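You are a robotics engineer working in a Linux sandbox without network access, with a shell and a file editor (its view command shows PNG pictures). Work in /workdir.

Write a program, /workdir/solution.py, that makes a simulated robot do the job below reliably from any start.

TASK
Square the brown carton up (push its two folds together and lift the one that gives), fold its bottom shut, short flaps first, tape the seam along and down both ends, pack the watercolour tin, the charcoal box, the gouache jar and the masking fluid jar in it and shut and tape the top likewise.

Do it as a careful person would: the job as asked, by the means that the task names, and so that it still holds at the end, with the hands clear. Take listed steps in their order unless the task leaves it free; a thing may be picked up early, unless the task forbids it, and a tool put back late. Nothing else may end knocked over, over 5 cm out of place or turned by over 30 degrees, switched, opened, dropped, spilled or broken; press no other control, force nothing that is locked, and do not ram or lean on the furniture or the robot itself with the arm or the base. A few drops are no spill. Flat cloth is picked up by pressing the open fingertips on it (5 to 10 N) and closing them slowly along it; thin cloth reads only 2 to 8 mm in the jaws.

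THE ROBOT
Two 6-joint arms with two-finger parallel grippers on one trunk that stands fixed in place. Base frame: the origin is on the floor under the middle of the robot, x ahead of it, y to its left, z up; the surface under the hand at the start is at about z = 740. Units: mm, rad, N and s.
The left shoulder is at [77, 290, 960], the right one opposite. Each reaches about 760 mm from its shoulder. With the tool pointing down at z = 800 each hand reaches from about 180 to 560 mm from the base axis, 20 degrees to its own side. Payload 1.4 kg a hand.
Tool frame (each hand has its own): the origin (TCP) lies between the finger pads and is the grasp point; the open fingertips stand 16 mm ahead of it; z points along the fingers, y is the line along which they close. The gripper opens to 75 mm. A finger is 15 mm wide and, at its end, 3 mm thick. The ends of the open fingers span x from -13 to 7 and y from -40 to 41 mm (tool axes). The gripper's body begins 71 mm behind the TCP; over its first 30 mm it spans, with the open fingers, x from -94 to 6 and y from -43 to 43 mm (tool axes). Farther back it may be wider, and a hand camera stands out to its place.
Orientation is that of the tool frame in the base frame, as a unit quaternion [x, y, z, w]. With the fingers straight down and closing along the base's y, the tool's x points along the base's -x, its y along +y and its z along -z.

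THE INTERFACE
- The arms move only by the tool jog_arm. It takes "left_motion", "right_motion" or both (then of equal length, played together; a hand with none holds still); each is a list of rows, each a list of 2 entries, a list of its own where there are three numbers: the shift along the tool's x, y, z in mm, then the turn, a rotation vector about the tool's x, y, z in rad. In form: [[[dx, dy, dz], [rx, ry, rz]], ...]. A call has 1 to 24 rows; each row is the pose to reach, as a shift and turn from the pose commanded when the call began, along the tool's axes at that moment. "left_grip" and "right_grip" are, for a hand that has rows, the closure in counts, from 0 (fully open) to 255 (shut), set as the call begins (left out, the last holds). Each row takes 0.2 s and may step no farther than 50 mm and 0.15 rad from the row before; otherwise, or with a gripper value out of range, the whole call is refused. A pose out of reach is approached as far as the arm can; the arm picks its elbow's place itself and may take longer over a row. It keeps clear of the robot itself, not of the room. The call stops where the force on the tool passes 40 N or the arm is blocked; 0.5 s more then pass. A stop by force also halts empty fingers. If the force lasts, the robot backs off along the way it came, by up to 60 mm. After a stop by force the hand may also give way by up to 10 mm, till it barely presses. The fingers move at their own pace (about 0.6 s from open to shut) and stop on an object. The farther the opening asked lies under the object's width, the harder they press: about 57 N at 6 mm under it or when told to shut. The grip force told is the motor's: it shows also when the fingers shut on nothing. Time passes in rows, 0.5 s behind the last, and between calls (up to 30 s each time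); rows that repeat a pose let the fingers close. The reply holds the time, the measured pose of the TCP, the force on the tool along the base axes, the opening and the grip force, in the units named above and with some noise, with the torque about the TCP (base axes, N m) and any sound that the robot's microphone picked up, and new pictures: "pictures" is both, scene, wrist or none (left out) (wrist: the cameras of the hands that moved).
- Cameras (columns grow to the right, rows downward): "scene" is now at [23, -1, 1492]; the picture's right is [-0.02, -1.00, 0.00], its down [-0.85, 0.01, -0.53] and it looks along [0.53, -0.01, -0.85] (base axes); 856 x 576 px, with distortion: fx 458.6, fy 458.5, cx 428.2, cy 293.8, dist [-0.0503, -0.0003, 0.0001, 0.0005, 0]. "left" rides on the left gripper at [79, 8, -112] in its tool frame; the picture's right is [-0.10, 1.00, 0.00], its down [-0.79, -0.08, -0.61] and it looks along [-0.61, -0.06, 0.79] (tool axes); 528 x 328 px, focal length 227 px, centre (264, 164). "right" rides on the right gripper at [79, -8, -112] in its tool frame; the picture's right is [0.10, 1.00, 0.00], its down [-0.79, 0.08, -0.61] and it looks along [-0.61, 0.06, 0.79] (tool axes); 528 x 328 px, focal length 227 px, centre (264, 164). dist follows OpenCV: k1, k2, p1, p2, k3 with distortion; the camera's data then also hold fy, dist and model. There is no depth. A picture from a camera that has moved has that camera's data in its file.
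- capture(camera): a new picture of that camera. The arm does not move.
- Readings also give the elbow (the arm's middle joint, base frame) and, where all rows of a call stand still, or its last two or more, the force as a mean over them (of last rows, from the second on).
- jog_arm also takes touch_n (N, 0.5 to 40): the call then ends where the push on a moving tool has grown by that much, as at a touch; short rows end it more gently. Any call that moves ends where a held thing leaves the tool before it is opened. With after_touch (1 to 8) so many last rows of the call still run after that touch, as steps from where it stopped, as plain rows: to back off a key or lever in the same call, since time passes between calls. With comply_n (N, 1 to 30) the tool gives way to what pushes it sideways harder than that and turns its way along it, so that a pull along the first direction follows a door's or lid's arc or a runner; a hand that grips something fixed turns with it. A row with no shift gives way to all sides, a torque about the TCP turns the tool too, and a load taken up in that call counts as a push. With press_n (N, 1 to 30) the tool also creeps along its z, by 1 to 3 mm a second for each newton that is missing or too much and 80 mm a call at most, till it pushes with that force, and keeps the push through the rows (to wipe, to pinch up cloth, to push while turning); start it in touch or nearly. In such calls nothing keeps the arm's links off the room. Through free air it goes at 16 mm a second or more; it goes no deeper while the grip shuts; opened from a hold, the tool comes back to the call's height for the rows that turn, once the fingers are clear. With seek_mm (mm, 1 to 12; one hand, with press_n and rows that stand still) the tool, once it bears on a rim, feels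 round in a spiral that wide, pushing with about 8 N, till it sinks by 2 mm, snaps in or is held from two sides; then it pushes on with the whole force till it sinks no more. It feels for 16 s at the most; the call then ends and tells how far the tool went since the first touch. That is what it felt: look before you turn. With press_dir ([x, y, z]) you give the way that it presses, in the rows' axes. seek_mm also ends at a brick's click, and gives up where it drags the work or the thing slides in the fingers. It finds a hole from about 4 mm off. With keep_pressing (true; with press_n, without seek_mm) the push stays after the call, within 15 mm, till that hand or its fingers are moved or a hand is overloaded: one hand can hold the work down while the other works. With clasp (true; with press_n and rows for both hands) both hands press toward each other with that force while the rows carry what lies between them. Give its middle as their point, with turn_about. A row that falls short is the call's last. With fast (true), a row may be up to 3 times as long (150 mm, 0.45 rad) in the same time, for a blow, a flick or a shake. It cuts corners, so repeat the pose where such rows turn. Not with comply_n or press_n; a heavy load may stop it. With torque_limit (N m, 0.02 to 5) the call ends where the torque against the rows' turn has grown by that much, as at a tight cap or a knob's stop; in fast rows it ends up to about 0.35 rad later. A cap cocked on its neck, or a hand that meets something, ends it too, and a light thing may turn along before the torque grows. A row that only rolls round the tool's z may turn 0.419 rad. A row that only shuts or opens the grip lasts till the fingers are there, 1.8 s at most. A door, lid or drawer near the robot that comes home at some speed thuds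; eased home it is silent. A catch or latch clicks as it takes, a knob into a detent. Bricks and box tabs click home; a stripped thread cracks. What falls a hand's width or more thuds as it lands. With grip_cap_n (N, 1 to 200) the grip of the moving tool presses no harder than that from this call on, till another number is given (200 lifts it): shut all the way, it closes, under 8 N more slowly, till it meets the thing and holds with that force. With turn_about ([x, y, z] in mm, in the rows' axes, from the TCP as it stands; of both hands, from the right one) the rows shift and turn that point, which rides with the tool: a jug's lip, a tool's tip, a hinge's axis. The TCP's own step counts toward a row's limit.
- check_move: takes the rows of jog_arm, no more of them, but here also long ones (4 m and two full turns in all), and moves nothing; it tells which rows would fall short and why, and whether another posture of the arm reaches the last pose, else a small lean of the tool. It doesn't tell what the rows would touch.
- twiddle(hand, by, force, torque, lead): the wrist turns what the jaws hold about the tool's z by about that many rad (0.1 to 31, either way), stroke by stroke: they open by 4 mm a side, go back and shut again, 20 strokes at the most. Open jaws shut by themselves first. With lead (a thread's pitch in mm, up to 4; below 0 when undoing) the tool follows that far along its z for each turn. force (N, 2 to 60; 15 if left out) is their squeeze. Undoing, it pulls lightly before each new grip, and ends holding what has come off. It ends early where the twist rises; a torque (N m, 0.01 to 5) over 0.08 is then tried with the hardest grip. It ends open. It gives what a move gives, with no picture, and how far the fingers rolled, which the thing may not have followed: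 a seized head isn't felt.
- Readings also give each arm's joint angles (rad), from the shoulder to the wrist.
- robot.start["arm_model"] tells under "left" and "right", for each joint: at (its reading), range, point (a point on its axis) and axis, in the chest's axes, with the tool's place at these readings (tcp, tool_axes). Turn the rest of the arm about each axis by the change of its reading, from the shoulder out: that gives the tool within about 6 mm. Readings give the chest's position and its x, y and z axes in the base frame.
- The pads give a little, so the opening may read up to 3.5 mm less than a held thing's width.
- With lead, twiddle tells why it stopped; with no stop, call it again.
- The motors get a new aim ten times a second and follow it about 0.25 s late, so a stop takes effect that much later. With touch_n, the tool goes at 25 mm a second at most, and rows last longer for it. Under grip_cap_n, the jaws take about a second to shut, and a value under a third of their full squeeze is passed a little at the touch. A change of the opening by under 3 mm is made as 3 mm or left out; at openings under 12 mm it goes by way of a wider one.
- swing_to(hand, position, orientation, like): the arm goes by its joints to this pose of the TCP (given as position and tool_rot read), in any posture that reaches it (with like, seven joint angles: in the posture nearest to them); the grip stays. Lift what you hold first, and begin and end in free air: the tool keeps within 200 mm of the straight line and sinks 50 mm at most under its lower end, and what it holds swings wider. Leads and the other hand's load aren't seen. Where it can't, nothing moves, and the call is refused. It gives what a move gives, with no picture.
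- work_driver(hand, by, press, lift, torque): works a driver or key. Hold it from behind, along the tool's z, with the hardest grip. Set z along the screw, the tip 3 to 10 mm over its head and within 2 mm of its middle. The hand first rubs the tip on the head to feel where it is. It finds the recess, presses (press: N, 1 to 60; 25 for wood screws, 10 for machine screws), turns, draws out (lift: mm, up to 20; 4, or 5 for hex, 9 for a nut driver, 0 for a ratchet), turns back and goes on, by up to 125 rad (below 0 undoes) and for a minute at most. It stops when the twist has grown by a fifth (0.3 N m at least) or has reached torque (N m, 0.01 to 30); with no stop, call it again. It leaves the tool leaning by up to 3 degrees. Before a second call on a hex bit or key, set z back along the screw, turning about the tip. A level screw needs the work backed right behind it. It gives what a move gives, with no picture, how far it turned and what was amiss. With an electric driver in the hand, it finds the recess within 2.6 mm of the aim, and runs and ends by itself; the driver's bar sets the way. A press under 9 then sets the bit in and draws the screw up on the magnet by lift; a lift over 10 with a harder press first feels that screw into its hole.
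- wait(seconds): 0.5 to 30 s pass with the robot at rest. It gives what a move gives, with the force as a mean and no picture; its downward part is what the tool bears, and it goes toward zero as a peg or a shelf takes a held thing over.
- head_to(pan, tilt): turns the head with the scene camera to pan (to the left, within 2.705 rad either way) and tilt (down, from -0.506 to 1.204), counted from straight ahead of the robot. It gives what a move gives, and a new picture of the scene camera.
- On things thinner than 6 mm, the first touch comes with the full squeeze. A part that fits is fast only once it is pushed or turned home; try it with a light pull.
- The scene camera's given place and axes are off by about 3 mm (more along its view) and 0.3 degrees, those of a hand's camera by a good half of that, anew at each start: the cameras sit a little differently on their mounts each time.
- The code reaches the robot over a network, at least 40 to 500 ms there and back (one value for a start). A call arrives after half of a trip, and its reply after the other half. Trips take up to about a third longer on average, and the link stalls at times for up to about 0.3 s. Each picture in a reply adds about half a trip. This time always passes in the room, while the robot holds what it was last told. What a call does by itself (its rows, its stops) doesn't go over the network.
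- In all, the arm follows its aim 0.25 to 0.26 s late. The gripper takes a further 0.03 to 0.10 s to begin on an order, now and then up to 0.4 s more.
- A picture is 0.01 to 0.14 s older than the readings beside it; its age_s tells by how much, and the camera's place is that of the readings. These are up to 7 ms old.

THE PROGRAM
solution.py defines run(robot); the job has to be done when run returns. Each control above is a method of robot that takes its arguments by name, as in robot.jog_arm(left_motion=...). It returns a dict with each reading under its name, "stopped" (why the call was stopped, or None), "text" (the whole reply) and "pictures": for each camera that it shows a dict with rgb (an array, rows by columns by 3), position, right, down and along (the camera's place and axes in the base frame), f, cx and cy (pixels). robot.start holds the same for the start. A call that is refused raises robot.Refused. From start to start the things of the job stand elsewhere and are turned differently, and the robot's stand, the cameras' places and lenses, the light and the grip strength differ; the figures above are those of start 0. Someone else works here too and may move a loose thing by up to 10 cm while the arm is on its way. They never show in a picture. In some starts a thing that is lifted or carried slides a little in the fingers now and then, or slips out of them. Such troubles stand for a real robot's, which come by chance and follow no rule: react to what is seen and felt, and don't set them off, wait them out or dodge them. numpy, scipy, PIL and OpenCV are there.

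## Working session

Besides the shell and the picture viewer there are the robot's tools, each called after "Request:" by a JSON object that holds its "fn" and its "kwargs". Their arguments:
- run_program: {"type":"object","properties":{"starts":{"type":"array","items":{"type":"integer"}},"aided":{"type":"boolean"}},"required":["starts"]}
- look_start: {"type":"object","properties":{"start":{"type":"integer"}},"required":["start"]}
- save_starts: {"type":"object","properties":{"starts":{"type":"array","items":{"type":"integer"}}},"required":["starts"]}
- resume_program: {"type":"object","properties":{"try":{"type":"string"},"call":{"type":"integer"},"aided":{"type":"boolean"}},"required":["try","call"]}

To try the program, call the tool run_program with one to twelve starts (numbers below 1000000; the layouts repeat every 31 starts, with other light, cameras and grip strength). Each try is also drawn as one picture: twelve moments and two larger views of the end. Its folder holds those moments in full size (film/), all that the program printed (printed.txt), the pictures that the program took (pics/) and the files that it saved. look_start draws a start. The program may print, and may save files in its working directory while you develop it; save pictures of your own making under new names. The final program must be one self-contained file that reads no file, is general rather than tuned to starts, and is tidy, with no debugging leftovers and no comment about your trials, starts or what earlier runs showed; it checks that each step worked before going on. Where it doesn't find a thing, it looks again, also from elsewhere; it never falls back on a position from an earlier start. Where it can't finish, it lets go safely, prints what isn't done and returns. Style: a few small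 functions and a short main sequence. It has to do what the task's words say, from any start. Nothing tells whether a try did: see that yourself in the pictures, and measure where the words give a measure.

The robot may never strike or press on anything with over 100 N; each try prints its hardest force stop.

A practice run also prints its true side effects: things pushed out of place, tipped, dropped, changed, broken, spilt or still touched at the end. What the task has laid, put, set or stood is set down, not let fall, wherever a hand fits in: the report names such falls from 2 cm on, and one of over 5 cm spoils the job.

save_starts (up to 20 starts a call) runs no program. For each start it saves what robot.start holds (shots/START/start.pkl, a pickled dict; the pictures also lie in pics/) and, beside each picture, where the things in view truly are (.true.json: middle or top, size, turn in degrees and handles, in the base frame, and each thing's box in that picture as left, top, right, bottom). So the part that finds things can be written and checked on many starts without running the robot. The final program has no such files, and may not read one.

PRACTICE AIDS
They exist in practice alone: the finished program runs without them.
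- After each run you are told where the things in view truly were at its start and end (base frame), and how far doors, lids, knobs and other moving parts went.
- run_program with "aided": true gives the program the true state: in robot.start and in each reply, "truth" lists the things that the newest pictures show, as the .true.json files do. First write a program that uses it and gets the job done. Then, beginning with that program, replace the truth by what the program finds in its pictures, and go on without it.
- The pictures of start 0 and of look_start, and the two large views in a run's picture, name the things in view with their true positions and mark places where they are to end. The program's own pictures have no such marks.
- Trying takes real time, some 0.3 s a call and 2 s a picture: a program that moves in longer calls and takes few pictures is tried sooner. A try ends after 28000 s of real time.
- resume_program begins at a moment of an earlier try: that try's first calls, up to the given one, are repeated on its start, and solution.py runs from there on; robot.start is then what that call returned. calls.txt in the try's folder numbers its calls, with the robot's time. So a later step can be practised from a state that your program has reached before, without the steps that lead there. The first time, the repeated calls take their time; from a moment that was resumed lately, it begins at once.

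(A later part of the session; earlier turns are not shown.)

```bash
cd /workdir; cat src/g_items.py src/h_square.py src/i_turn.py
```

```text
# ---------------------------------------------------------------- picking and placing

PITCHES = -15, 0, 12, 24, 34, 42, 48, 52, 56, 60


def lowest(arm, T, width):
    """How far the fingertips, and how far the rest of the hand, reach below the TCP."""
    tips = Box(T, (-13, 7), (-width / 2 - 3, width / 2 + 3), (15, 16))
    rest = [Box(T, (-62, 7), (-width / 2 - 25, width / 2 + 25), (-71, -58)), Box(T, (-94, 6), (-43, 43), (-88, -71)),
            Box(T, (77, 103), (8 * arm.side - 13, 8 * arm.side + 13), (-133, -107))]
    return T[2, 3] - tips.corners()[:, 2].min(), T[2, 3] - min(box.corners()[:, 2].min() for box in rest)


def grasps(arm, thing):
    """Ways to take a thing, the plainest first: their cost, and the tool's pose in the thing's frame as it shuts
    and once it has shut."""
    found = []
    for (place, cost, twist, tilt), pitch in itertools.product(thing.ways_to_hold(), PITCHES):
        hand = Ry(-pitch) @ pointing(-UP, x=-X)
        turned = place @ Rz(twist) @ hand @ Rx(tilt)
        tips, rest = lowest(arm, turned, 75)
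        height = max(tips + 4, rest + 5, thing.height - 14)
        if height - lowest(arm, turned, -thing.width)[0] < thing.height - 12:
            cost += abs(pitch) / 40 + abs(twist) / 12 + abs(tilt) / 10
            found.append((cost, up(turned, height), up(place @ hand, height)))
    return sorted(found, key=lambda way: way[0])


def hover(T, height=60):
    return up(T @ shift(z=-0.4 * height), 0.7 * height)


def room(rig, arm, T, name):
    """How far the open hand keeps from all but the named thing, at a pose and above it; negative if out of reach."""
    poses = T, hover(T)
    if min(map(arm.slack, poses)) < 0.07 or any(near(P, B, 30, 0.3) for B in arm.barred for P in poses):
        return -99
    width, arm.width = arm.width, 75
    gap = arm.clearance(np.array([arm.solve(P) for P in poses]), rig.boxes(but=[name])[1:]).min()
    arm.width = width
    return gap


def free_places(rig, name, keep_off=()):
    """Places for an item that are clear of all else and of the given boxes, with their cost: the near and roomy ones
    first, and those along the table's left edge where room has to be kept."""
    item = rig.things[name]
    places = np.mgrid[rig.front + 30:660:16, rig.left_edge - 30:-150:-12, -180:180:22.5].reshape(3, -1).T
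    places = places[np.abs(places[:, 2]) < (135 if item.period else 91)]
    rims = np.array([at(spot(x, y, item.state[2] + yaw), item.rim) for x, y, yaw in places])
    gaps = [box.distance(rims).min(1) - 3 * (box in keep_off) for box in [*rig.boxes(but=[name])[1:], *keep_off]]
    margin = np.minimum(rims[..., 0] - rig.front, rig.left_edge - rims[..., 1]).min(1)
    cost = np.hypot(*(places[:, :2] - item.state[:2]).T) / 200 + np.abs(places[:, 2]) / 150
    cost += np.maximum(places[:, 0] - 520, 0) / 100 - np.interp(np.min(gaps, 0), (11, 22, 45), (0, 1.2, 2))
    cost += bool(keep_off) * (rig.left_edge - rims[..., 1].min(1)) / 80
    return [(cost[i], spot(*places[i, :2], item.state[2] + places[i, 2]))
            for i in np.argsort(cost) if margin[i] > 7 and min(gap[i] for gap in gaps) > 11]


def best_move(rig, name, places):
    """The hand, the grasp and the one of the places that make the plainest and roomiest move; None if there is none."""
    item, best = rig.things[name], (np.inf, None)
    for arm in rig.arms:
        ways = [(cost - min(gap, 12) / 8, shut, held) for cost, shut, held in grasps(arm, item)
                if (gap := room(rig, arm, item.frame @ shut, name)) > -1]
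        for cost, shut, held in sorted(ways, key=lambda way: way[0])[:60]:
            for price, place in places[:600]:
                if cost + price - 1.5 > best[0] - 0.1:
                    break
                gap = room(rig, arm, place @ held, name)
                if gap > -1 and cost + price - min(gap, 12) / 8 < best[0]:
                    best = cost + price - min(gap, 12) / 8, (arm, shut, held, place)
    return best[1]


def holds(arm):
    return abs(arm.width - arm.held.width + 1) < 6


def check_hold(arm):
    if not holds(arm):
        raise Trouble(f"the {arm.held.name} isn't in the fingers")


def pick(rig, arm, name, shut, held):
    """From above a thing: go down, shut the fingers on it and lift it."""
    T = rig.things[name].frame @ shut
    rig.move({arm: hover(T, 30)}, settle=1)
    rig.move({arm: T}, step=10)
    if not near(arm.pose, T, 18, 0.12):
        arm.barred.append(T)
        raise Trouble(f"the fingers don't get round the {name}")
    rig.grip({arm: 0})
    arm.held, arm.grasp = rig.things[name], held
    check_hold(arm)
    rig.known.discard(name)
    rig.move({arm: hover(T, 35)}, step=15)


def put(rig, arm, place):
    """Carry the held thing to a place on the table and set it down."""
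    thing, T = arm.held, place @ arm.grasp
    rig.travel({arm: hover(T, 35)}, settle=1)
    check_hold(arm)
    rig.move({arm: T}, step=10)
    arm.held = None
    thing.expect(place)
    rig.known.add(thing.name)
    rig.move({arm: up(T, -1.5)})
    rig.grip({arm: 75})
    rig.move({arm: hover(T)})


def handy_places(rig, name):
    """Free places at which the left hand takes an item with ease."""
    def cost(place):
        way = place[:2, 3] - (60, 300)
        askew = wrap(yaw_of(place) - np.degrees(np.arctan2(*way[::-1])), 180) if rig.things[name].period else 0
        return abs(askew) / 30 + abs(np.hypot(*way) - 440) / 60

    return sorted(((price + cost(place), place) for price, place in free_places(rig, name)), key=lambda entry: entry[0])


def move_thing(rig, name, places, relay=True):
    """Put a thing in one of the places that places() lists; gives where it was taken from."""
    def choose():
        move = best_move(rig, name, places())
        if not move and relay and name in ITEMS:
            if best_move(rig, name, handy_places(rig, name)):
                move_thing(rig, name, lambda: handy_places(rig, name), relay=False)
            else:
                pull_near(rig, name)
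            move = best_move(rig, name, places())
        if not move:
            raise Trouble(f"no hand can move the {name}")
        return {move[0]: hover(thing.frame @ move[1]), rig.other(move[0]): ASIDE}, *move

    thing = rig.things[name]
    _, arm, shut, held, place = approach(rig, name, choose, 75)
    origin = thing.frame
    pick(rig, arm, name, shut, held)
    put(rig, arm, place)
    return origin


def clear(rig, zone, margin):
    """Move the items out of the zone, the one with the most room round it first."""
    def inside(name):
        return min(box.distance(at(rig.things[name].frame, rig.things[name].rim)).min() for box in zone) < margin

    for _ in range(8):
        names = [name for name in ITEMS if name in rig.known and inside(name)]
        if not names:
            return
        name = max(names, key=lambda n: rig.things[n].state[1])
        attempt(rig, move_thing, name, lambda: free_places(rig, name, zone))
    raise Trouble("the items can't be cleared out of the way")


def pressing(rig, arm, name, point, frames):
    """The tool's pose, in a flat thing's frame, for open fingertips to rest on a point of it all along its way;
    None if there is none."""
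    middle = at(frames[len(frames) // 2], point)
    outward = np.degrees(np.arctan2(middle[1] - 300 * arm.side, middle[0] - 60)) - yaw_of(frames[len(frames) // 2])
    for pitch, swerve in itertools.product((15, 25, 35, 43, 50, 56), (0, -20, 20, -40, 40)):
        T = shift(*point) @ Rz(outward + swerve) @ Ry(-pitch) @ pointing(-UP, x=-X) @ shift(-7, 0, -16)
        if all(room(rig, arm, F @ T, name) > 0 for F in frames):
            return T
    return None


def drag(rig, name, poses, frames):
    """From above: press the fingertips on a flat thing and slide it through the frames."""
    start = rig.things[name].frame
    rig.move({arm: up(start @ T, 3) for arm, T in poses.items()}, step=15)
    rig.move({arm: start @ T for arm, T in poses.items()}, dict.fromkeys(poses, -6 * UP), hold=2)
    rig.move({arm: [F @ T for F in frames] for arm, T in poses.items()}, step=14, angle=0.06, settle=1)
    rig.relax({arm: hover(frames[-1] @ T) for arm, T in poses.items()})
    rig.things[name].expect(frames[-1])


def pull_near(rig, name):
    """Slide a flat item that no hand can take toward the left shoulder."""
    item, hand = rig.things[name], rig.left

    def choose():
        obstacles = rig.boxes(but=[name])[1:]
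        for _, place in free_places(rig, name):
            nearer = np.hypot(*(item.state[:2] - (60, 300))) - np.hypot(*(place[:2, 3] - (60, 300)))
            if nearer > 60 and apart(place, item.frame)[1] < 0.1:
                frames = [blend(item.frame, place, s) for s in np.linspace(0, 1, 8)]
                rims = np.vstack([at(F, item.rim) for F in frames[2:]])
                if (min(box.distance(rims).min() for box in obstacles) > 5
                        and (T := pressing(rig, hand, name, (0, 0, item.height), frames)) is not None):
                    return {hand: hover(item.frame @ T), rig.right: ASIDE}, {hand: T}, frames
        raise Trouble(f"the {name} can't be slid within reach")

    if not item.period:
        raise Trouble(f"no hand reaches the {name}")
    drag(rig, name, *approach(rig, name, choose, 20)[1:])
    find(rig, name)


# ---------------------------------------------------------------- squaring the carton up

def flat_way(rig):
    """The frames that the flat carton passes as it is slid, and then turned, to where both hands reach its folds."""
    now = rig.carton.frame
    depth = max(121 * cos(a) + 172 * abs(sin(a)) for a in np.linspace(0, yaw_of(now), 7))
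    middle = min(rig.work[0, 3], rig.back - depth - 20), np.clip(rig.gun_home[1, 3] + 370, -230, -85)
    slid, turned = spot(*middle, yaw_of(now)), spot(*middle)
    return [blend(A, B, s) for A, B in ((now, slid), (slid, turned)) for s in np.linspace(0, 1, 7)]


def work_zone(rig):
    """The room that the standing carton takes as it is turned, and the far corner that it will put out of reach."""
    corner = Box(np.eye(4), (690, 1000), (-400, 0), (0, 999))
    return [Box(rig.work @ Rz(yaw), (-75, 75), (-105, 105), (0, 240)) for yaw in (-15, 0, 20, 40, 60, 80)] + [corner]


def flat_zone(rig):
    """The room that the flat carton takes on its way, and the left hand at its fold."""
    way = flat_way(rig)
    return [Box(F, (-121, 121), (-172, 172), (0, 15)) for F in way] + [Box(way[-1], (-10, 100), (0, 280), (0, 99))]


def place_flat(rig):
    """Clear the items away and slide the flat carton into place: with both hands, where the left one reaches it."""
    def choose():
        frames = [F for F in flat_way(rig) if abs(wrap(yaw_of(F) - rig.carton.state[2])) < 45]
        halfway = inv(blend(frames[0], frames[-1], 0.5))[:3, :3]
        poses = {arm: pressing(rig, arm, "carton", halfway @ (-10, 95 * arm.side, 11), frames) for arm in rig.arms}
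        if any(T is None for T in poses.values()):
            frames = frames[:7]
            poses = {rig.right: pressing(rig, rig.right, "carton", (0, 0, 11), frames)}
        if poses[rig.right] is None:
            raise Trouble("no hand can slide the carton")
        return {arm: hover(frames[0] @ poses[arm]) if arm in poses else ASIDE for arm in rig.arms}, poses, frames

    for _ in range(6):
        clear(rig, work_zone(rig) + flat_zone(rig), 10)
        if near(rig.carton.frame, flat_way(rig)[-1], 15, 0.13):
            return
        drag(rig, "carton", *approach(rig, "carton", choose, 75)[1:])
        find(rig, "carton")
    raise Trouble("the flat carton can't be slid into place")


def feel_table(rig, poses):
    """Touch the table with the shut fingertips, and correct the arms' heights by it."""
    rig.move(poses, step=12)
    rig.move({arm: up(T, 730 - at(T, TIP)[2]) for arm, T in poses.items()}, step=5, hold=2)
    for arm in poses:
        arm.base = up(arm.base, TABLE - at(arm.pose, patch((-13, 7), (-3, 3), 16))[:, 2].min())
        arm.goal = arm.frames(arm.want)[-1]


def open_up(rig):
    """Push the two folds together, lift the right one, and bend the walls past square so that they spring back to it.

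    A fold gives only when pushed on its seam. With one finger on the table, each hand's upper finger is just that high."""
    carton, left, right = rig.carton, rig.left, rig.right
    edge = {left: (0, -3, 16), right: (0, 6.5, 16)}

    def finger(arm, y, z, tilt):
        return fingertip(carton.frame, (0, y, z), Rx(-arm.side * tilt) @ pointing(-UP, y=Y), edge[arm])

    def at_folds(gap, height=0):
        return {left: finger(left, 170.5 + gap, 3 + height, 30), right: finger(right, -170.5 - gap, 8.5 + height, 40)}

    def on_wall(angle, radius, gap):
        inward, height = arc(angle - 90, radius, gap)
        return finger(right, inward - 30, height + 3.6, 40)

    def squeeze(angle, force, down):
        diagonal = carton.frame[:3, :3] @ unit([0, 200 + 140 * cos(angle), -140 * sin(angle)])
        return {left: -max(force - 6, 0.6 * force) * diagonal * (1, 1, 0) - down * UP,
                right: force * diagonal - 2 * UP * (angle == 0)}

    def shear(*stages):
        for angle, force, radius, gap, tilt in stages:
            rig.move({left: finger(left, 170.5, 6 * sin(tilt), tilt), right: on_wall(angle, radius, gap)},
                     squeeze(angle, force, 5 + force / 5), step=8)
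            spy(rig, "square", angle)
        return np.linalg.norm(at(left.pose, edge[left]) - at(right.pose, edge[right]))

    approach(rig, "carton", lambda: [at_folds(15, 55)], {left: 0, right: 7})
    feel_table(rig, at_folds(15, 8))
    rig.move(at_folds(15, 8), step=12)
    rig.move(at_folds(9, 1), step=5, settle=1)
    rig.move(at_folds(0), squeeze(0, 3, 1), step=5)
    rig.move(at_folds(0), squeeze(0, 3, 10))
    rig.move(at_folds(0), squeeze(0, 24, 10))
    flat = shear((7, 28, 140, 0, 30))
    if shear((13, 24, 140, 0, 30), (20, 17, 140, 0, 30), (30, 12, 140, 0, 30), (42, 9, 140, 0, 30)) > flat - 3:
        shear((7, 10, 140, 0, 30))
        rig.relax(at_folds(15, 8), step=8)
        raise Trouble("the folds don't give")
    shear((60, 6, 140, 0, 30), (80, 4, 138, 1, 36), (95, 2, 135, 2, 45), (110, 1.5, 130, 2, 52), (120, 1, 124, 2, 54))
    rig.relax({left: [finger(left, 205, 40, 54), finger(left, 280, 180, 50)]})
    rig.move({right: [on_wall(angle, 118, 2) for angle in (130, 140, 150)]}, step=10, hold=2)
    spy(rig, "square", 150)
    rig.relax({right: [finger(right, y, z, 40) for y, z in ((45, 112), (15, 147), (-20, 187))]}, step=15)
    carton.expect(carton.frame @ shift(y=72))


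def square_up(rig):
    for _ in range(3):
        shape = judge(rig, *((angle, 0, 0, 0, 0, 0) for angle in (2, 85, 60, 40, 22)))
        if rig.carton.state[3] > 72:
            return
        if shape:
            break
        place_flat(rig)
        open_up(rig)
    raise Trouble("the carton isn't square")


# ---------------------------------------------------------------- moving the carton between both hands

def clasping(rig, frame, pitches, toes, gap=0):
    """Both hands with their fingers aslant on the end walls, on either side of a frame's origin."""
    poses = {}
    for arm, pitch, toe in zip(rig.arms, pitches, toes):
        along = heading(0, pitch)
        hand = pointing(sin(toe) * along - arm.side * cos(toe) * Y, x=np.cross(Y, along))
        contact = -1, -9 * np.sign(hand[:3, 1] @ along), 14
        poses[arm] = arm.eased(fingertip(frame, (0, arm.side * (103 + gap), 0), hand, contact))
    return poses


def above(rig, frame, pitches, toes):
    """Both hands clear of the end walls and looking at them."""
    return clasping(rig, up(frame, 60), np.where(np.greater(pitches, 90), 60, pitches), np.add(toes, 10), 40)


def standing_clasp(rig, frame, lift=0):
    """The frame between the fingertips, and the hands' pitches and toes, that hold the standing carton at a frame."""
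    turned = np.clip(yaw_of(frame) / 55, 0, 1)
    pitches = 45 + (40 if rig.carton.state[8] == 3 else 15) * turned, 40 - 12 * turned
    return up(frame, rig.carton.top[2, 3] - TABLE - 37 + lift), pitches, (50 + 8 * turned,) * 2


def carry(rig, way, force):
    """Clasp the carton and move it. way() lists the frames between the fingertips, with the hands' pitches and toes."""
    def squeeze(frame):
        return rig.both(lambda side: -side * force * frame[:3, 1])

    clear(rig, work_zone(rig), 0)
    approach(rig, "carton", lambda: [above(rig, *way()[0])], 12)
    stages = way()
    rig.move(clasping(rig, *stages[0], 14), settle=1)
    rig.move(clasping(rig, *stages[0]), step=5, hold=0)
    rig.move(clasping(rig, *stages[0]), squeeze(stages[0][0]), hold=2)
    for stage in stages[1:]:
        rig.move(clasping(rig, *stage), squeeze(stage[0]), step=12, hold=0)
        spy(rig, "carry", 0)
        if np.linalg.norm(at(rig.left.pose, TIP) - at(rig.right.pose, TIP)) < 180:
            raise Trouble("the carton has slipped from between the hands")
    rig.relax(clasping(rig, *stages[-1], 25), step=12)
    rig.move(above(rig, *stages[-1]))


def tip_over(rig, turns):
    """Give the carton a quarter turn away from the robot, and set it down at the work place."""
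    carton = rig.carton

    def way():
        corners = at(inv(carton.frame), np.vstack(carton.parts(carton.state)))
        pivot = corners[:, 2].max() - 37
        end = rig.work @ shift(pivot - carton.middle(carton.state))
        stages = [(0, 0)] + [(angle, 14 + angle / 6) for angle in range(0, 91, 15)] + [(90, -3)]
        return [(up(blend(carton.frame, end, angle / 90), lift - at(Ry(angle), corners - pivot * UP)[:, 2].min()),
                 [24 + angle * 74 / 90] * 2, (48, 48)) for angle, lift in stages]

    shapes = [(88, 0, 0, 0, 0, turns), (88, *[90 * (turns == 2)] * 4, turns - 1)]
    for _ in range(3):
        if judge(rig, *shapes) == 0:
            return
        carry(rig, way, 10)
        carton.expect(rig.work)
    raise Trouble("the carton can't be tipped over")


def swivel(rig, yaw):
    """Slide the standing carton to the work place, turned by this angle."""
    carton, goal = rig.carton, rig.work @ Rz(yaw)

    def way():
        stages = [(0, 0)] + [(share, 4) for share in np.linspace(0, 1, 6)[1:]] + [(1, -1)]
        return [standing_clasp(rig, blend(carton.frame, goal, share), lift) for share, lift in stages]

    for _ in range(3):
        if near(carton.frame, goal, 22, 0.14):
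            return
        carry(rig, way, 7.5)
        carton.expect(goal)
        find(rig, "carton")
    raise Trouble("the carton can't be turned")


def lead_by_flap(rig, goal):
    """Slide and turn the open carton with the right hand, by its near long flap."""
    carton, hand = rig.carton, rig.right

    def pinch(frame):
        inward, height = arc(carton.state[7], 54, 0)
        return frame @ shift(inward - 72, 0, carton.top[2, 3] - TABLE + height) @ lean(0, 25, x=-Y)

    for _ in range(3):
        if near(carton.frame, goal, 22, 0.14):
            return
        approach(rig, "carton", lambda: [{hand: up(pinch(carton.frame), 65), rig.left: ASIDE}], 50)
        rig.move({hand: pinch(carton.frame)}, step=15)
        rig.grip({hand: 0})
        if not 1 < hand.width < 8:
            raise Trouble("the fingers missed the flap")
        rig.move({hand: [pinch(blend(carton.frame, goal, s)) for s in np.linspace(0, 1, 8)]}, step=14, angle=0.07, settle=1)
        rig.grip({hand: 50})
        rig.move({hand: up(pinch(goal), 65)})
        carton.expect(goal)
        find(rig, "carton")
    raise Trouble("the carton can't be slid into place")
```

```bash
cd /workdir; cat src/j_flaps.py src/k_tape.py src/l_pack.py src/y_main.py
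```

```text
# ---------------------------------------------------------------- the flaps

SHORT, LONG = 4, 6


def arc(angle, radius, gap):
    """How far inward and upward of its hinge a point lies that keeps a gap behind a folded flap."""
    return radius * sin(angle) - gap * cos(angle), radius * cos(angle) + gap * sin(angle)


def at_short_flaps(rig, inward, height, tilt, roll=0):
    """Both hands at the short flaps. A roll of 90 turns the fingers' straight backs to the end walls."""
    return rig.both(lambda side: fingertip(rig.carton.top, (roll / 4 - 12, side * (101 - inward), height - 6),
                                           lean(15 - roll / 18, -side * tilt, x=heading(180 - side * roll, 0)), (-3, 0, 16)))


def on_short_flaps(rig, angle, force):
    return rig.both(lambda side: force * rig.carton.frame[:3, :3] @ (0, -side * cos(angle), -sin(angle)))


def flaps_at(rig, pair, *angles):
    """Look at the carton; tells whether both flaps of a pair stand at the first of the angles rather than another."""
    shapes = np.tile(rig.carton.state[3:], (len(angles) ** 2, 1))
    shapes[:, pair - 3:pair - 1] = list(itertools.product(angles, repeat=2))
    return judge(rig, *shapes) == 0


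def open_short_flaps(rig):
    """Bend the short flaps outward, to make room for the hand."""
    flaps_at(rig, SHORT, 0, -57)
    approach(rig, "carton", lambda: [at_short_flaps(rig, 26, 110, 10)], 0)
    rig.move(at_short_flaps(rig, 24, 55, 10), settle=1)
    for angle, force in ((0, 1), (-25, 3), (-55, 4), (-85, 4), (-112, 4)):
        rig.move(at_short_flaps(rig, *arc(angle, 55, -4), 10), on_short_flaps(rig, angle, -force), step=12, hold=0)
    spy(rig, "open", 0)
    rig.relax(at_short_flaps(rig, *arc(-60, 55, -4), 10), step=15, hold=0)
    rig.move(at_short_flaps(rig, -15, 105, 10))
    if not flaps_at(rig, SHORT, -57, 0):
        raise Trouble("a short flap doesn't stay open")


def fold_short_flaps(rig):
    """Fold both short flaps in, and so far down that they spring back to level."""
    def at_angle(angle, gap=0):
        tilt = np.interp(angle, (-60, 0, 100, 120, 140, 165), (55, 36, 36, 32, 26, 16))
        roll = np.interp(angle, (10, 90), (0, 90))
        gap += 2 + 3 * cos(roll) + 10 * sin(roll) * abs(cos(angle + tilt))
        return *arc(angle, np.interp(angle, (-30, 40), (47, 56)), gap), tilt, roll

    start = -57 * (rig.carton.state[8] == 3)
    flaps_at(rig, SHORT, start, -25, 92)
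    outward, low, tilt, _ = at_angle(start, 19)
    approach(rig, "carton", lambda: [at_short_flaps(rig, outward - 22, low + 30, tilt)], 0)
    rig.move(at_short_flaps(rig, outward, low, tilt), settle=1)
    for angle in *np.linspace(start, 120, 7), 140, 155, 165:
        rig.move(at_short_flaps(rig, *at_angle(angle)), on_short_flaps(rig, angle, 3.5 * (angle > start)),
                 step=12, angle=0.14, hold=2 * (angle == 165))
    spy(rig, "shorts", 0)
    if max(np.hypot(*(arm.pose - arm.goal)[1:3, 3]) for arm in rig.arms) > 16:
        raise Trouble("the short flaps don't go down")
    for angle, force in ((140, 2), (115, 1), (92, 0)):
        rig.move(at_short_flaps(rig, *at_angle(angle)), on_short_flaps(rig, angle, force), step=7, hold=0)
    rig.move(at_short_flaps(rig, 35, 90, 40, 90))
    spy(rig, "shorts", 1)
    if not flaps_at(rig, SHORT, 92, -40):
        raise Trouble("a short flap doesn't stay shut")


def fold_long_flaps(rig):
    """Fold both long flaps down at once; they spring half way back."""
    def at_flaps(inward, height, along=0):
        return rig.both(lambda side: fingertip(rig.carton.top, (side * (inward - 71), side * along, height - 2),
                                               lean(20, -side * 54, x=side * Y)))

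    flaps_at(rig, LONG, 0, 40)
    if not near(rig.carton.frame, rig.work, 60, 0.25):
        swivel(rig, 0)
    approach(rig, "carton", lambda: [at_flaps(-24, 98, 20)], 0)
    rig.move(at_flaps(-22, 56, -9), settle=1)
    extra = dict.fromkeys(rig.arms, 0.0)
    for angle, radius, force in ((0, 56, 1), (8, 56, 4), (18, 55, 5.5), (30, 52, 6.5), (42, 48, 6.5), (55, 45, 6),
                                 (68, 44, 6), (80, 46, 6), (92, 50, 7)):
        across = rig.both(lambda side: rig.carton.frame[:3, :3] @ (side * cos(angle), 0, -sin(angle)))
        rig.move(at_flaps(*arc(angle, radius, 6), np.interp(angle, (0, 50, 90), (-9, 0, 7))),
                 {arm: (force + extra[arm]) * across[arm] for arm in rig.arms}, step=10)
        spy(rig, "longs", angle)
        extra = {arm: 0.6 * extra[arm] + 0.15 * (arm.goal - arm.pose)[:3, 3] @ across[arm] for arm in rig.arms}
        if max(apart(arm.pose, arm.goal)[0] for arm in rig.arms) > 28:
            raise Trouble("the long flaps jam")
    if max(abs(arm.pose[2, 3] - arm.goal[2, 3]) for arm in rig.arms) > 12:
        raise Trouble("the long flaps don't go down")
    rig.relax(at_flaps(42, 78, 18), step=12, hold=0)
    rig.move(at_flaps(25, 90, 110))
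    if not flaps_at(rig, LONG, 50, 0):
        raise Trouble("a long flap doesn't stay bent")


# ---------------------------------------------------------------- taping

GUN_GRASP = shift(-48, -17.5, 25) @ Ry(-15) @ pointing(-UP, x=X)


def gun_parks(rig):
    """Places where the gun lies turned so that the right hand can take it for taping, clear of the carton."""
    boxes = rig.boxes(but=["tape gun"])[1:] + [Box(rig.work @ Rz(55), (-160, 0), (-235, -100), (0, 200))]
    balls, places = np.array(rig.gun.bulk), []
    for x, y, yaw in itertools.product(range(390, 471, 20), range(-510, -400, 20), (50, 60, 70)):
        place = spot(x, y, yaw)
        gap = min((box.distance(at(place, balls[:, :3])) - balls[:, 3]).min() for box in boxes)
        if gap > 0 and x > rig.front + 55 and room(rig, rig.right, place @ GUN_GRASP, "tape gun") > 5:
            places.append((abs(x - 430) / 80 + abs(yaw - 60) / 30 - min(gap, 35) / 20, place))
    return sorted(places, key=lambda place: place[0])


def take_gun(rig):
    """Take the gun for taping; if it doesn't lie right for that, turn it first."""
    hand = rig.right
    if room(rig, hand, rig.gun.frame @ GUN_GRASP, "tape gun") < 0:
        origin = move_thing(rig, "tape gun", lambda: gun_parks(rig))
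        rig.gun_home = origin if abs(yaw_of(origin) - yaw_of(rig.gun_home)) < 30 else rig.gun_home
    approach(rig, "tape gun", lambda: [{hand: hover(rig.gun.frame @ GUN_GRASP)}], 75)
    pick(rig, hand, "tape gun", GUN_GRASP, GUN_GRASP)
    spy(rig, "gun", 0)


def hold_shut(rig):
    """Press both long flaps down with the left hand's open fingers, at the end of the seam that is taped last."""
    def astride(height):
        return {rig.left: fingertip(rig.carton.top, (0, 70, height), pointing(heading(-90, 45), x=-UP), (7, 0, 16))}

    approach(rig, "carton", lambda: [astride(95)], 75)
    rig.move(astride(70), settle=1)
    for height, force, width in ((45, 1, 75), (30, 5, 70), (15, 8, 60), (0, 12, 50)):
        rig.move(astride(height), {rig.left: -force * UP}, step=8, grips={rig.left: width})
    rig.carton.state[6:8] = 90
    if not sight(rig, "carton", [rig.look()], (8, 8, 4, 2), reach=0) or rig.left.pose[2, 3] > rig.left.goal[2, 3] + 12:
        raise Trouble("the flaps aren't held shut")


def hold_aside(rig):
    """Shift the left hand from the seam to the far flap, out of the gun's way."""
    def on_flap(*point):
        return fingertip(rig.carton.top, point, pointing(heading(-150, 45), x=Y))

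    rig.relax({rig.left: up(rig.left.goal, 25)})
    rig.move({rig.left: [on_flap(60, 70, 40), on_flap(52, 20, 15)]}, settle=1, grips={rig.left: 0})
    rig.move({rig.left: on_flap(52, 20, 0)}, step=6, hold=0)
    rig.move({rig.left: rig.left.goal}, {rig.left: -12 * UP})


def lay_tape(rig):
    """Roll the gun up one end wall, along the seam and down the other wall, and part the tape."""
    hand, top = rig.right, rig.carton.top
    hand.point = at(inv(hand.grasp), Gun.ROLLER)

    def pose(y, z, tilt):
        return top @ shift(0, y, z) @ Rx(tilt) @ pointing(-X, x=-UP) @ shift(*-Gun.ROLLER) @ hand.grasp

    def roll(y, z, tilt, along=0, down=0, **options):
        rig.move({hand: pose(y, z, tilt)}, {hand: top[:3, :3] @ (0, along, -down)}, step=6, angle=0.05, **options)
        check_hold(hand)
        spy(rig, "roll", (y, z, tilt, *at(inv(top) @ hand.pose, hand.point)))
        return at(inv(top) @ hand.pose, hand.point)

    def hop(*points):
        rig.relax({hand: [pose(*point) for point in points]}, step=12, settle=1)

    rig.travel({hand: pose(-175, 0, 10)})
    rig.heard.clear()
    hop((-132, -48, 10))
    roll(-114, -48, 10, 1)
    start = roll(-114, -48, 10, 5.5, hold=3)[1] + 19
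    for z in range(-16, 5, 4):
        if roll(-114, z, 10, 4.5)[2] > -12:
            break
    if "rip" not in rig.heard:
        raise Trouble("no tape comes off the roll")
    hop((-124, -5, 10), (-120, 26, 5), (start, 24, 5))
    roll(start, 12, 5, 0, 1)
    roll(start, 12, 5, 0, 5)
    roll(-15, 12, -10, 0.5, 5)
    hold_aside(rig)
    roll(50, 12, -30, 0.5, 5)
    roll(start + 175, 12, -50, 0.5, 4.5)
    level = roll(start + 191, 12, -56, 0.5, 3.5)[2] - 12
    hop((start + 195, level + 26, -56), (start + 226, level + 22, -56))
    hop((start + 224, level - 11, -56))
    roll(start + 209, level - 11, -56, -1)
    roll(start + 209, level - 11, -56, -5.5, hold=2)
    roll(start + 209, level - 48, -56, -5.5)
    roll(start + 209, level - 9, -56, -3)
    roll(start + 228, level - 9, -56)
    rig.move({hand: [pose(140, 50, -25), pose(-100, 80, 0)]})
    spy(rig, "parted", 0)


def tape_shows(view, frame):
    """How much warmer the middle of a stretch of the tape's way looks than the card on either side."""
    middle, sides = (view.project(at(frame, patch(xs, (-3, 0, 3), 0))) for xs in (range(-12, 13, 6), (-52, -40, 40, 52)))
    if unit(view.camera[:3, 3] - frame[:3, 3]) @ frame[:3, 2] < 0.2 or not view.visible(middle).all():
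        return 0
    beside = view.sample(view.colours["warm"], sides)[view.visible(sides)]
    return np.median(view.sample(view.colours["warm"], middle)) - np.median(beside) if len(beside) > 3 else 0


def check_tape(rig):
    """Look whether the tape runs all along the seam and down both end walls."""
    if not flaps_at(rig, LONG, 90, 50):
        raise Trouble("the tape doesn't hold the flaps shut")
    views = [rig.look()]
    approach(rig, "carton", lambda: [above(rig, *standing_clasp(rig, rig.carton.frame))], 12)
    views += [rig.look(arm) for arm in rig.arms]
    stretches = [shift(y=y) for y in range(-90, 91, 20)]
    stretches += [shift(0, 103 * side, z) @ Rx(-90 * side) for side in (1, -1) for z in (-14, -31)]
    shows = [max(tape_shows(view, rig.carton.top @ stretch) for view in views) for stretch in stretches]
    spy(rig, "tape", shows)
    if min(shows) < 0.15:
        raise Trouble("the tape has a gap")


def tape_seam(rig):
    flaps_at(rig, LONG, 50, 90)
    swivel(rig, 53)
    take_gun(rig)
    hold_shut(rig)
    lay_tape(rig)
    rig.relax({rig.left: up(rig.left.goal, 60)})
    put(rig, rig.right, rig.gun.frame)
    rig.right.point = TIP
    check_tape(rig)


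def return_gun(rig):
    move_thing(rig, "tape gun", lambda: [(0, rig.gun_home)])
    rig.stand_aside()
    if not near(find(rig, "tape gun").frame, rig.gun_home, 25, 0.3):
        raise Trouble("the tape gun isn't back in its place")


# ---------------------------------------------------------------- packing

# Each item's place across the carton, its height, where along it the fingers hold it, and the hand's tilt.
# The jars stand on the flat things, since the short flaps sweep the carton's ends.
SLOTS = {"watercolour tin": (31, 8, -10, 16), "charcoal box": (-34, 8, -10, 16),
         "gouache jar": (31, 30, 0, 12), "masking fluid jar": (-33, 34, 0, 12)}


def packing_place(rig):
    """Where the carton's length points to the right shoulder, which lets the upright hand fit in."""
    x, y = max(410, rig.front + 105), -185
    return spot(x, y, np.degrees(np.arctan2(y + 300, x - 60)) - 90)


def upright_grasp(rig, name, frame):
    """How the right hand can take an item for packing if it lies at this frame: the room it has, and its pose."""
    item = rig.things[name]
    held = shift(SLOTS[name][2], 0, max(20, item.height - 4)) @ pointing(-UP, x=-X)
    poses = [Rz(azimuth) @ held for azimuth in range(0, 360, item.period or 30)]
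    gaps = [room(rig, rig.right, frame @ T, name) for T in poses]
    best = int(np.argmax([min(gap, 15) + 5 * min(rig.right.slack(frame @ T), 0.5) for gap, T in zip(gaps, poses)]))
    return gaps[best], poses[best], held


def handover_places(rig, name):
    near = [entry for entry in free_places(rig, name) if np.hypot(*(entry[1][:2, 3] - (60, -300))) < 475]
    return list(itertools.islice((entry for entry in near[:500] if upright_grasp(rig, name, entry[1])[0] > 12), 60))


def pack(rig, name):
    """Bring an item within the right hand's reach, and set it down in its place in the carton."""
    item, hand, (across, level, _, tilt) = rig.things[name], rig.right, SLOTS[name]

    def choose():
        if upright_grasp(rig, name, item.frame)[0] < 2:
            move_thing(rig, name, lambda: handover_places(rig, name))
        _, shut, held = upright_grasp(rig, name, item.frame)
        return {hand: hover(item.frame @ shut), rig.left: ASIDE}, shut, held

    def over_slot(rise):
        lifted = shift(across, 0, level + item.width / 2 * sin(tilt))
        return rig.carton.frame @ lifted @ Ry(-tilt * np.sign(across)) @ shift(z=rise) @ Rz(90) @ hand.grasp

    def over_flap():
        return shift(*rig.carton.frame[:3, :3] @ (0, -50, 83 - level)) @ over_slot(100)

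    pick(rig, hand, name, *approach(rig, name, choose, 75)[1:])
    approach(rig, "carton", lambda: [{hand: over_flap()}])
    rig.move({hand: over_slot(108 - level)}, settle=1)
    check_hold(hand)
    spy(rig, "mouth", 0)
    rig.move({hand: over_slot(0)}, step=12, hold=2)
    spy(rig, "slot", 0)
    hand.held = None
    rig.grip({hand: item.width + 9})
    rig.move({hand: [over_slot(108 - level), over_flap()]}, step=18)
    item.expect(rig.carton.frame @ shift(across) @ Rz(90))
    item.level = level
    rig.known.add(name)
    seen = sight(rig, name, [rig.look(hand), rig.look()], reach=0)
    rig.known.discard(name)
    spy(rig, "packed", seen)


# ---------------------------------------------------------------- the job

def draw_back(rig, arm):
    """Pull the fingers out along their length, and lift the hand, as far as there is room."""
    backs = [arm.goal @ shift(z=-back) for back in (50, 25, 0)]
    ways = [[T, up(T, share * max(30, 950 - T[2, 3]))] for share in (1, 0.6, 0.3, 0) for T in backs]
    for way in ways:
        postures = np.array([arm.q, *map(arm.solve, way)])
        gaps = arm.clearance(postures, rig.fixed, rig.other(arm))
        if min(map(arm.slack, way)) > 0 and gaps.min() >= min(5, gaps[0] - 1):
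            return rig.move({arm: way}, step=15)


def let_go(rig):
    """Stop pushing, draw the hands clear, put back what they hold, and take them out of the way."""
    for arm in rig.arms:
        arm.rest()
        arm.held = arm.held if arm.held and holds(arm) else None
    pinching = {arm: min(arm.width + 10, 75) for arm in rig.arms if arm.squeeze > 15 and arm.width > 1 and not arm.held}
    rig.move({arm: arm.goal for arm in rig.arms}, hold=3, grips=pinching)
    for arm in sorted(rig.arms, key=lambda arm: -arm.goal[2, 3]):
        draw_back(rig, arm)
        rig.confirm(arm)
    for arm in rig.arms:
        if arm.held:
            rig.travel({rig.other(arm): ASIDE})
            put(rig, arm, arm.held.frame)
    rig.stand_aside()


def attempt(rig, step, *arguments):
    """Do a step; after a trouble, let go, look at everything anew and try again."""
    for tries_left in (3, 2, 1, 0):
        try:
            if tries_left < 3:
                let_go(rig)
            if rig.work is not None:
                refresh(rig)
            return step(rig, *arguments)
        except Trouble as trouble:
            print(f"{step.__name__}: {trouble}")
            if not tries_left:
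                raise


def get_ready(rig):
    calibrate(rig, survey(rig))


def steps(rig):
    close = [(fold_short_flaps,), (fold_long_flaps,), (tape_seam,)]
    yield from [(get_ready,), (square_up,), (tip_over, 1), *close, (swivel, 0), (tip_over, 2), (tip_over, 3)]
    yield from [(open_short_flaps,), (lead_by_flap, packing_place(rig)), *((pack, name) for name in ITEMS)]
    yield from [(lead_by_flap, rig.work), *close, (return_gun,)]
```

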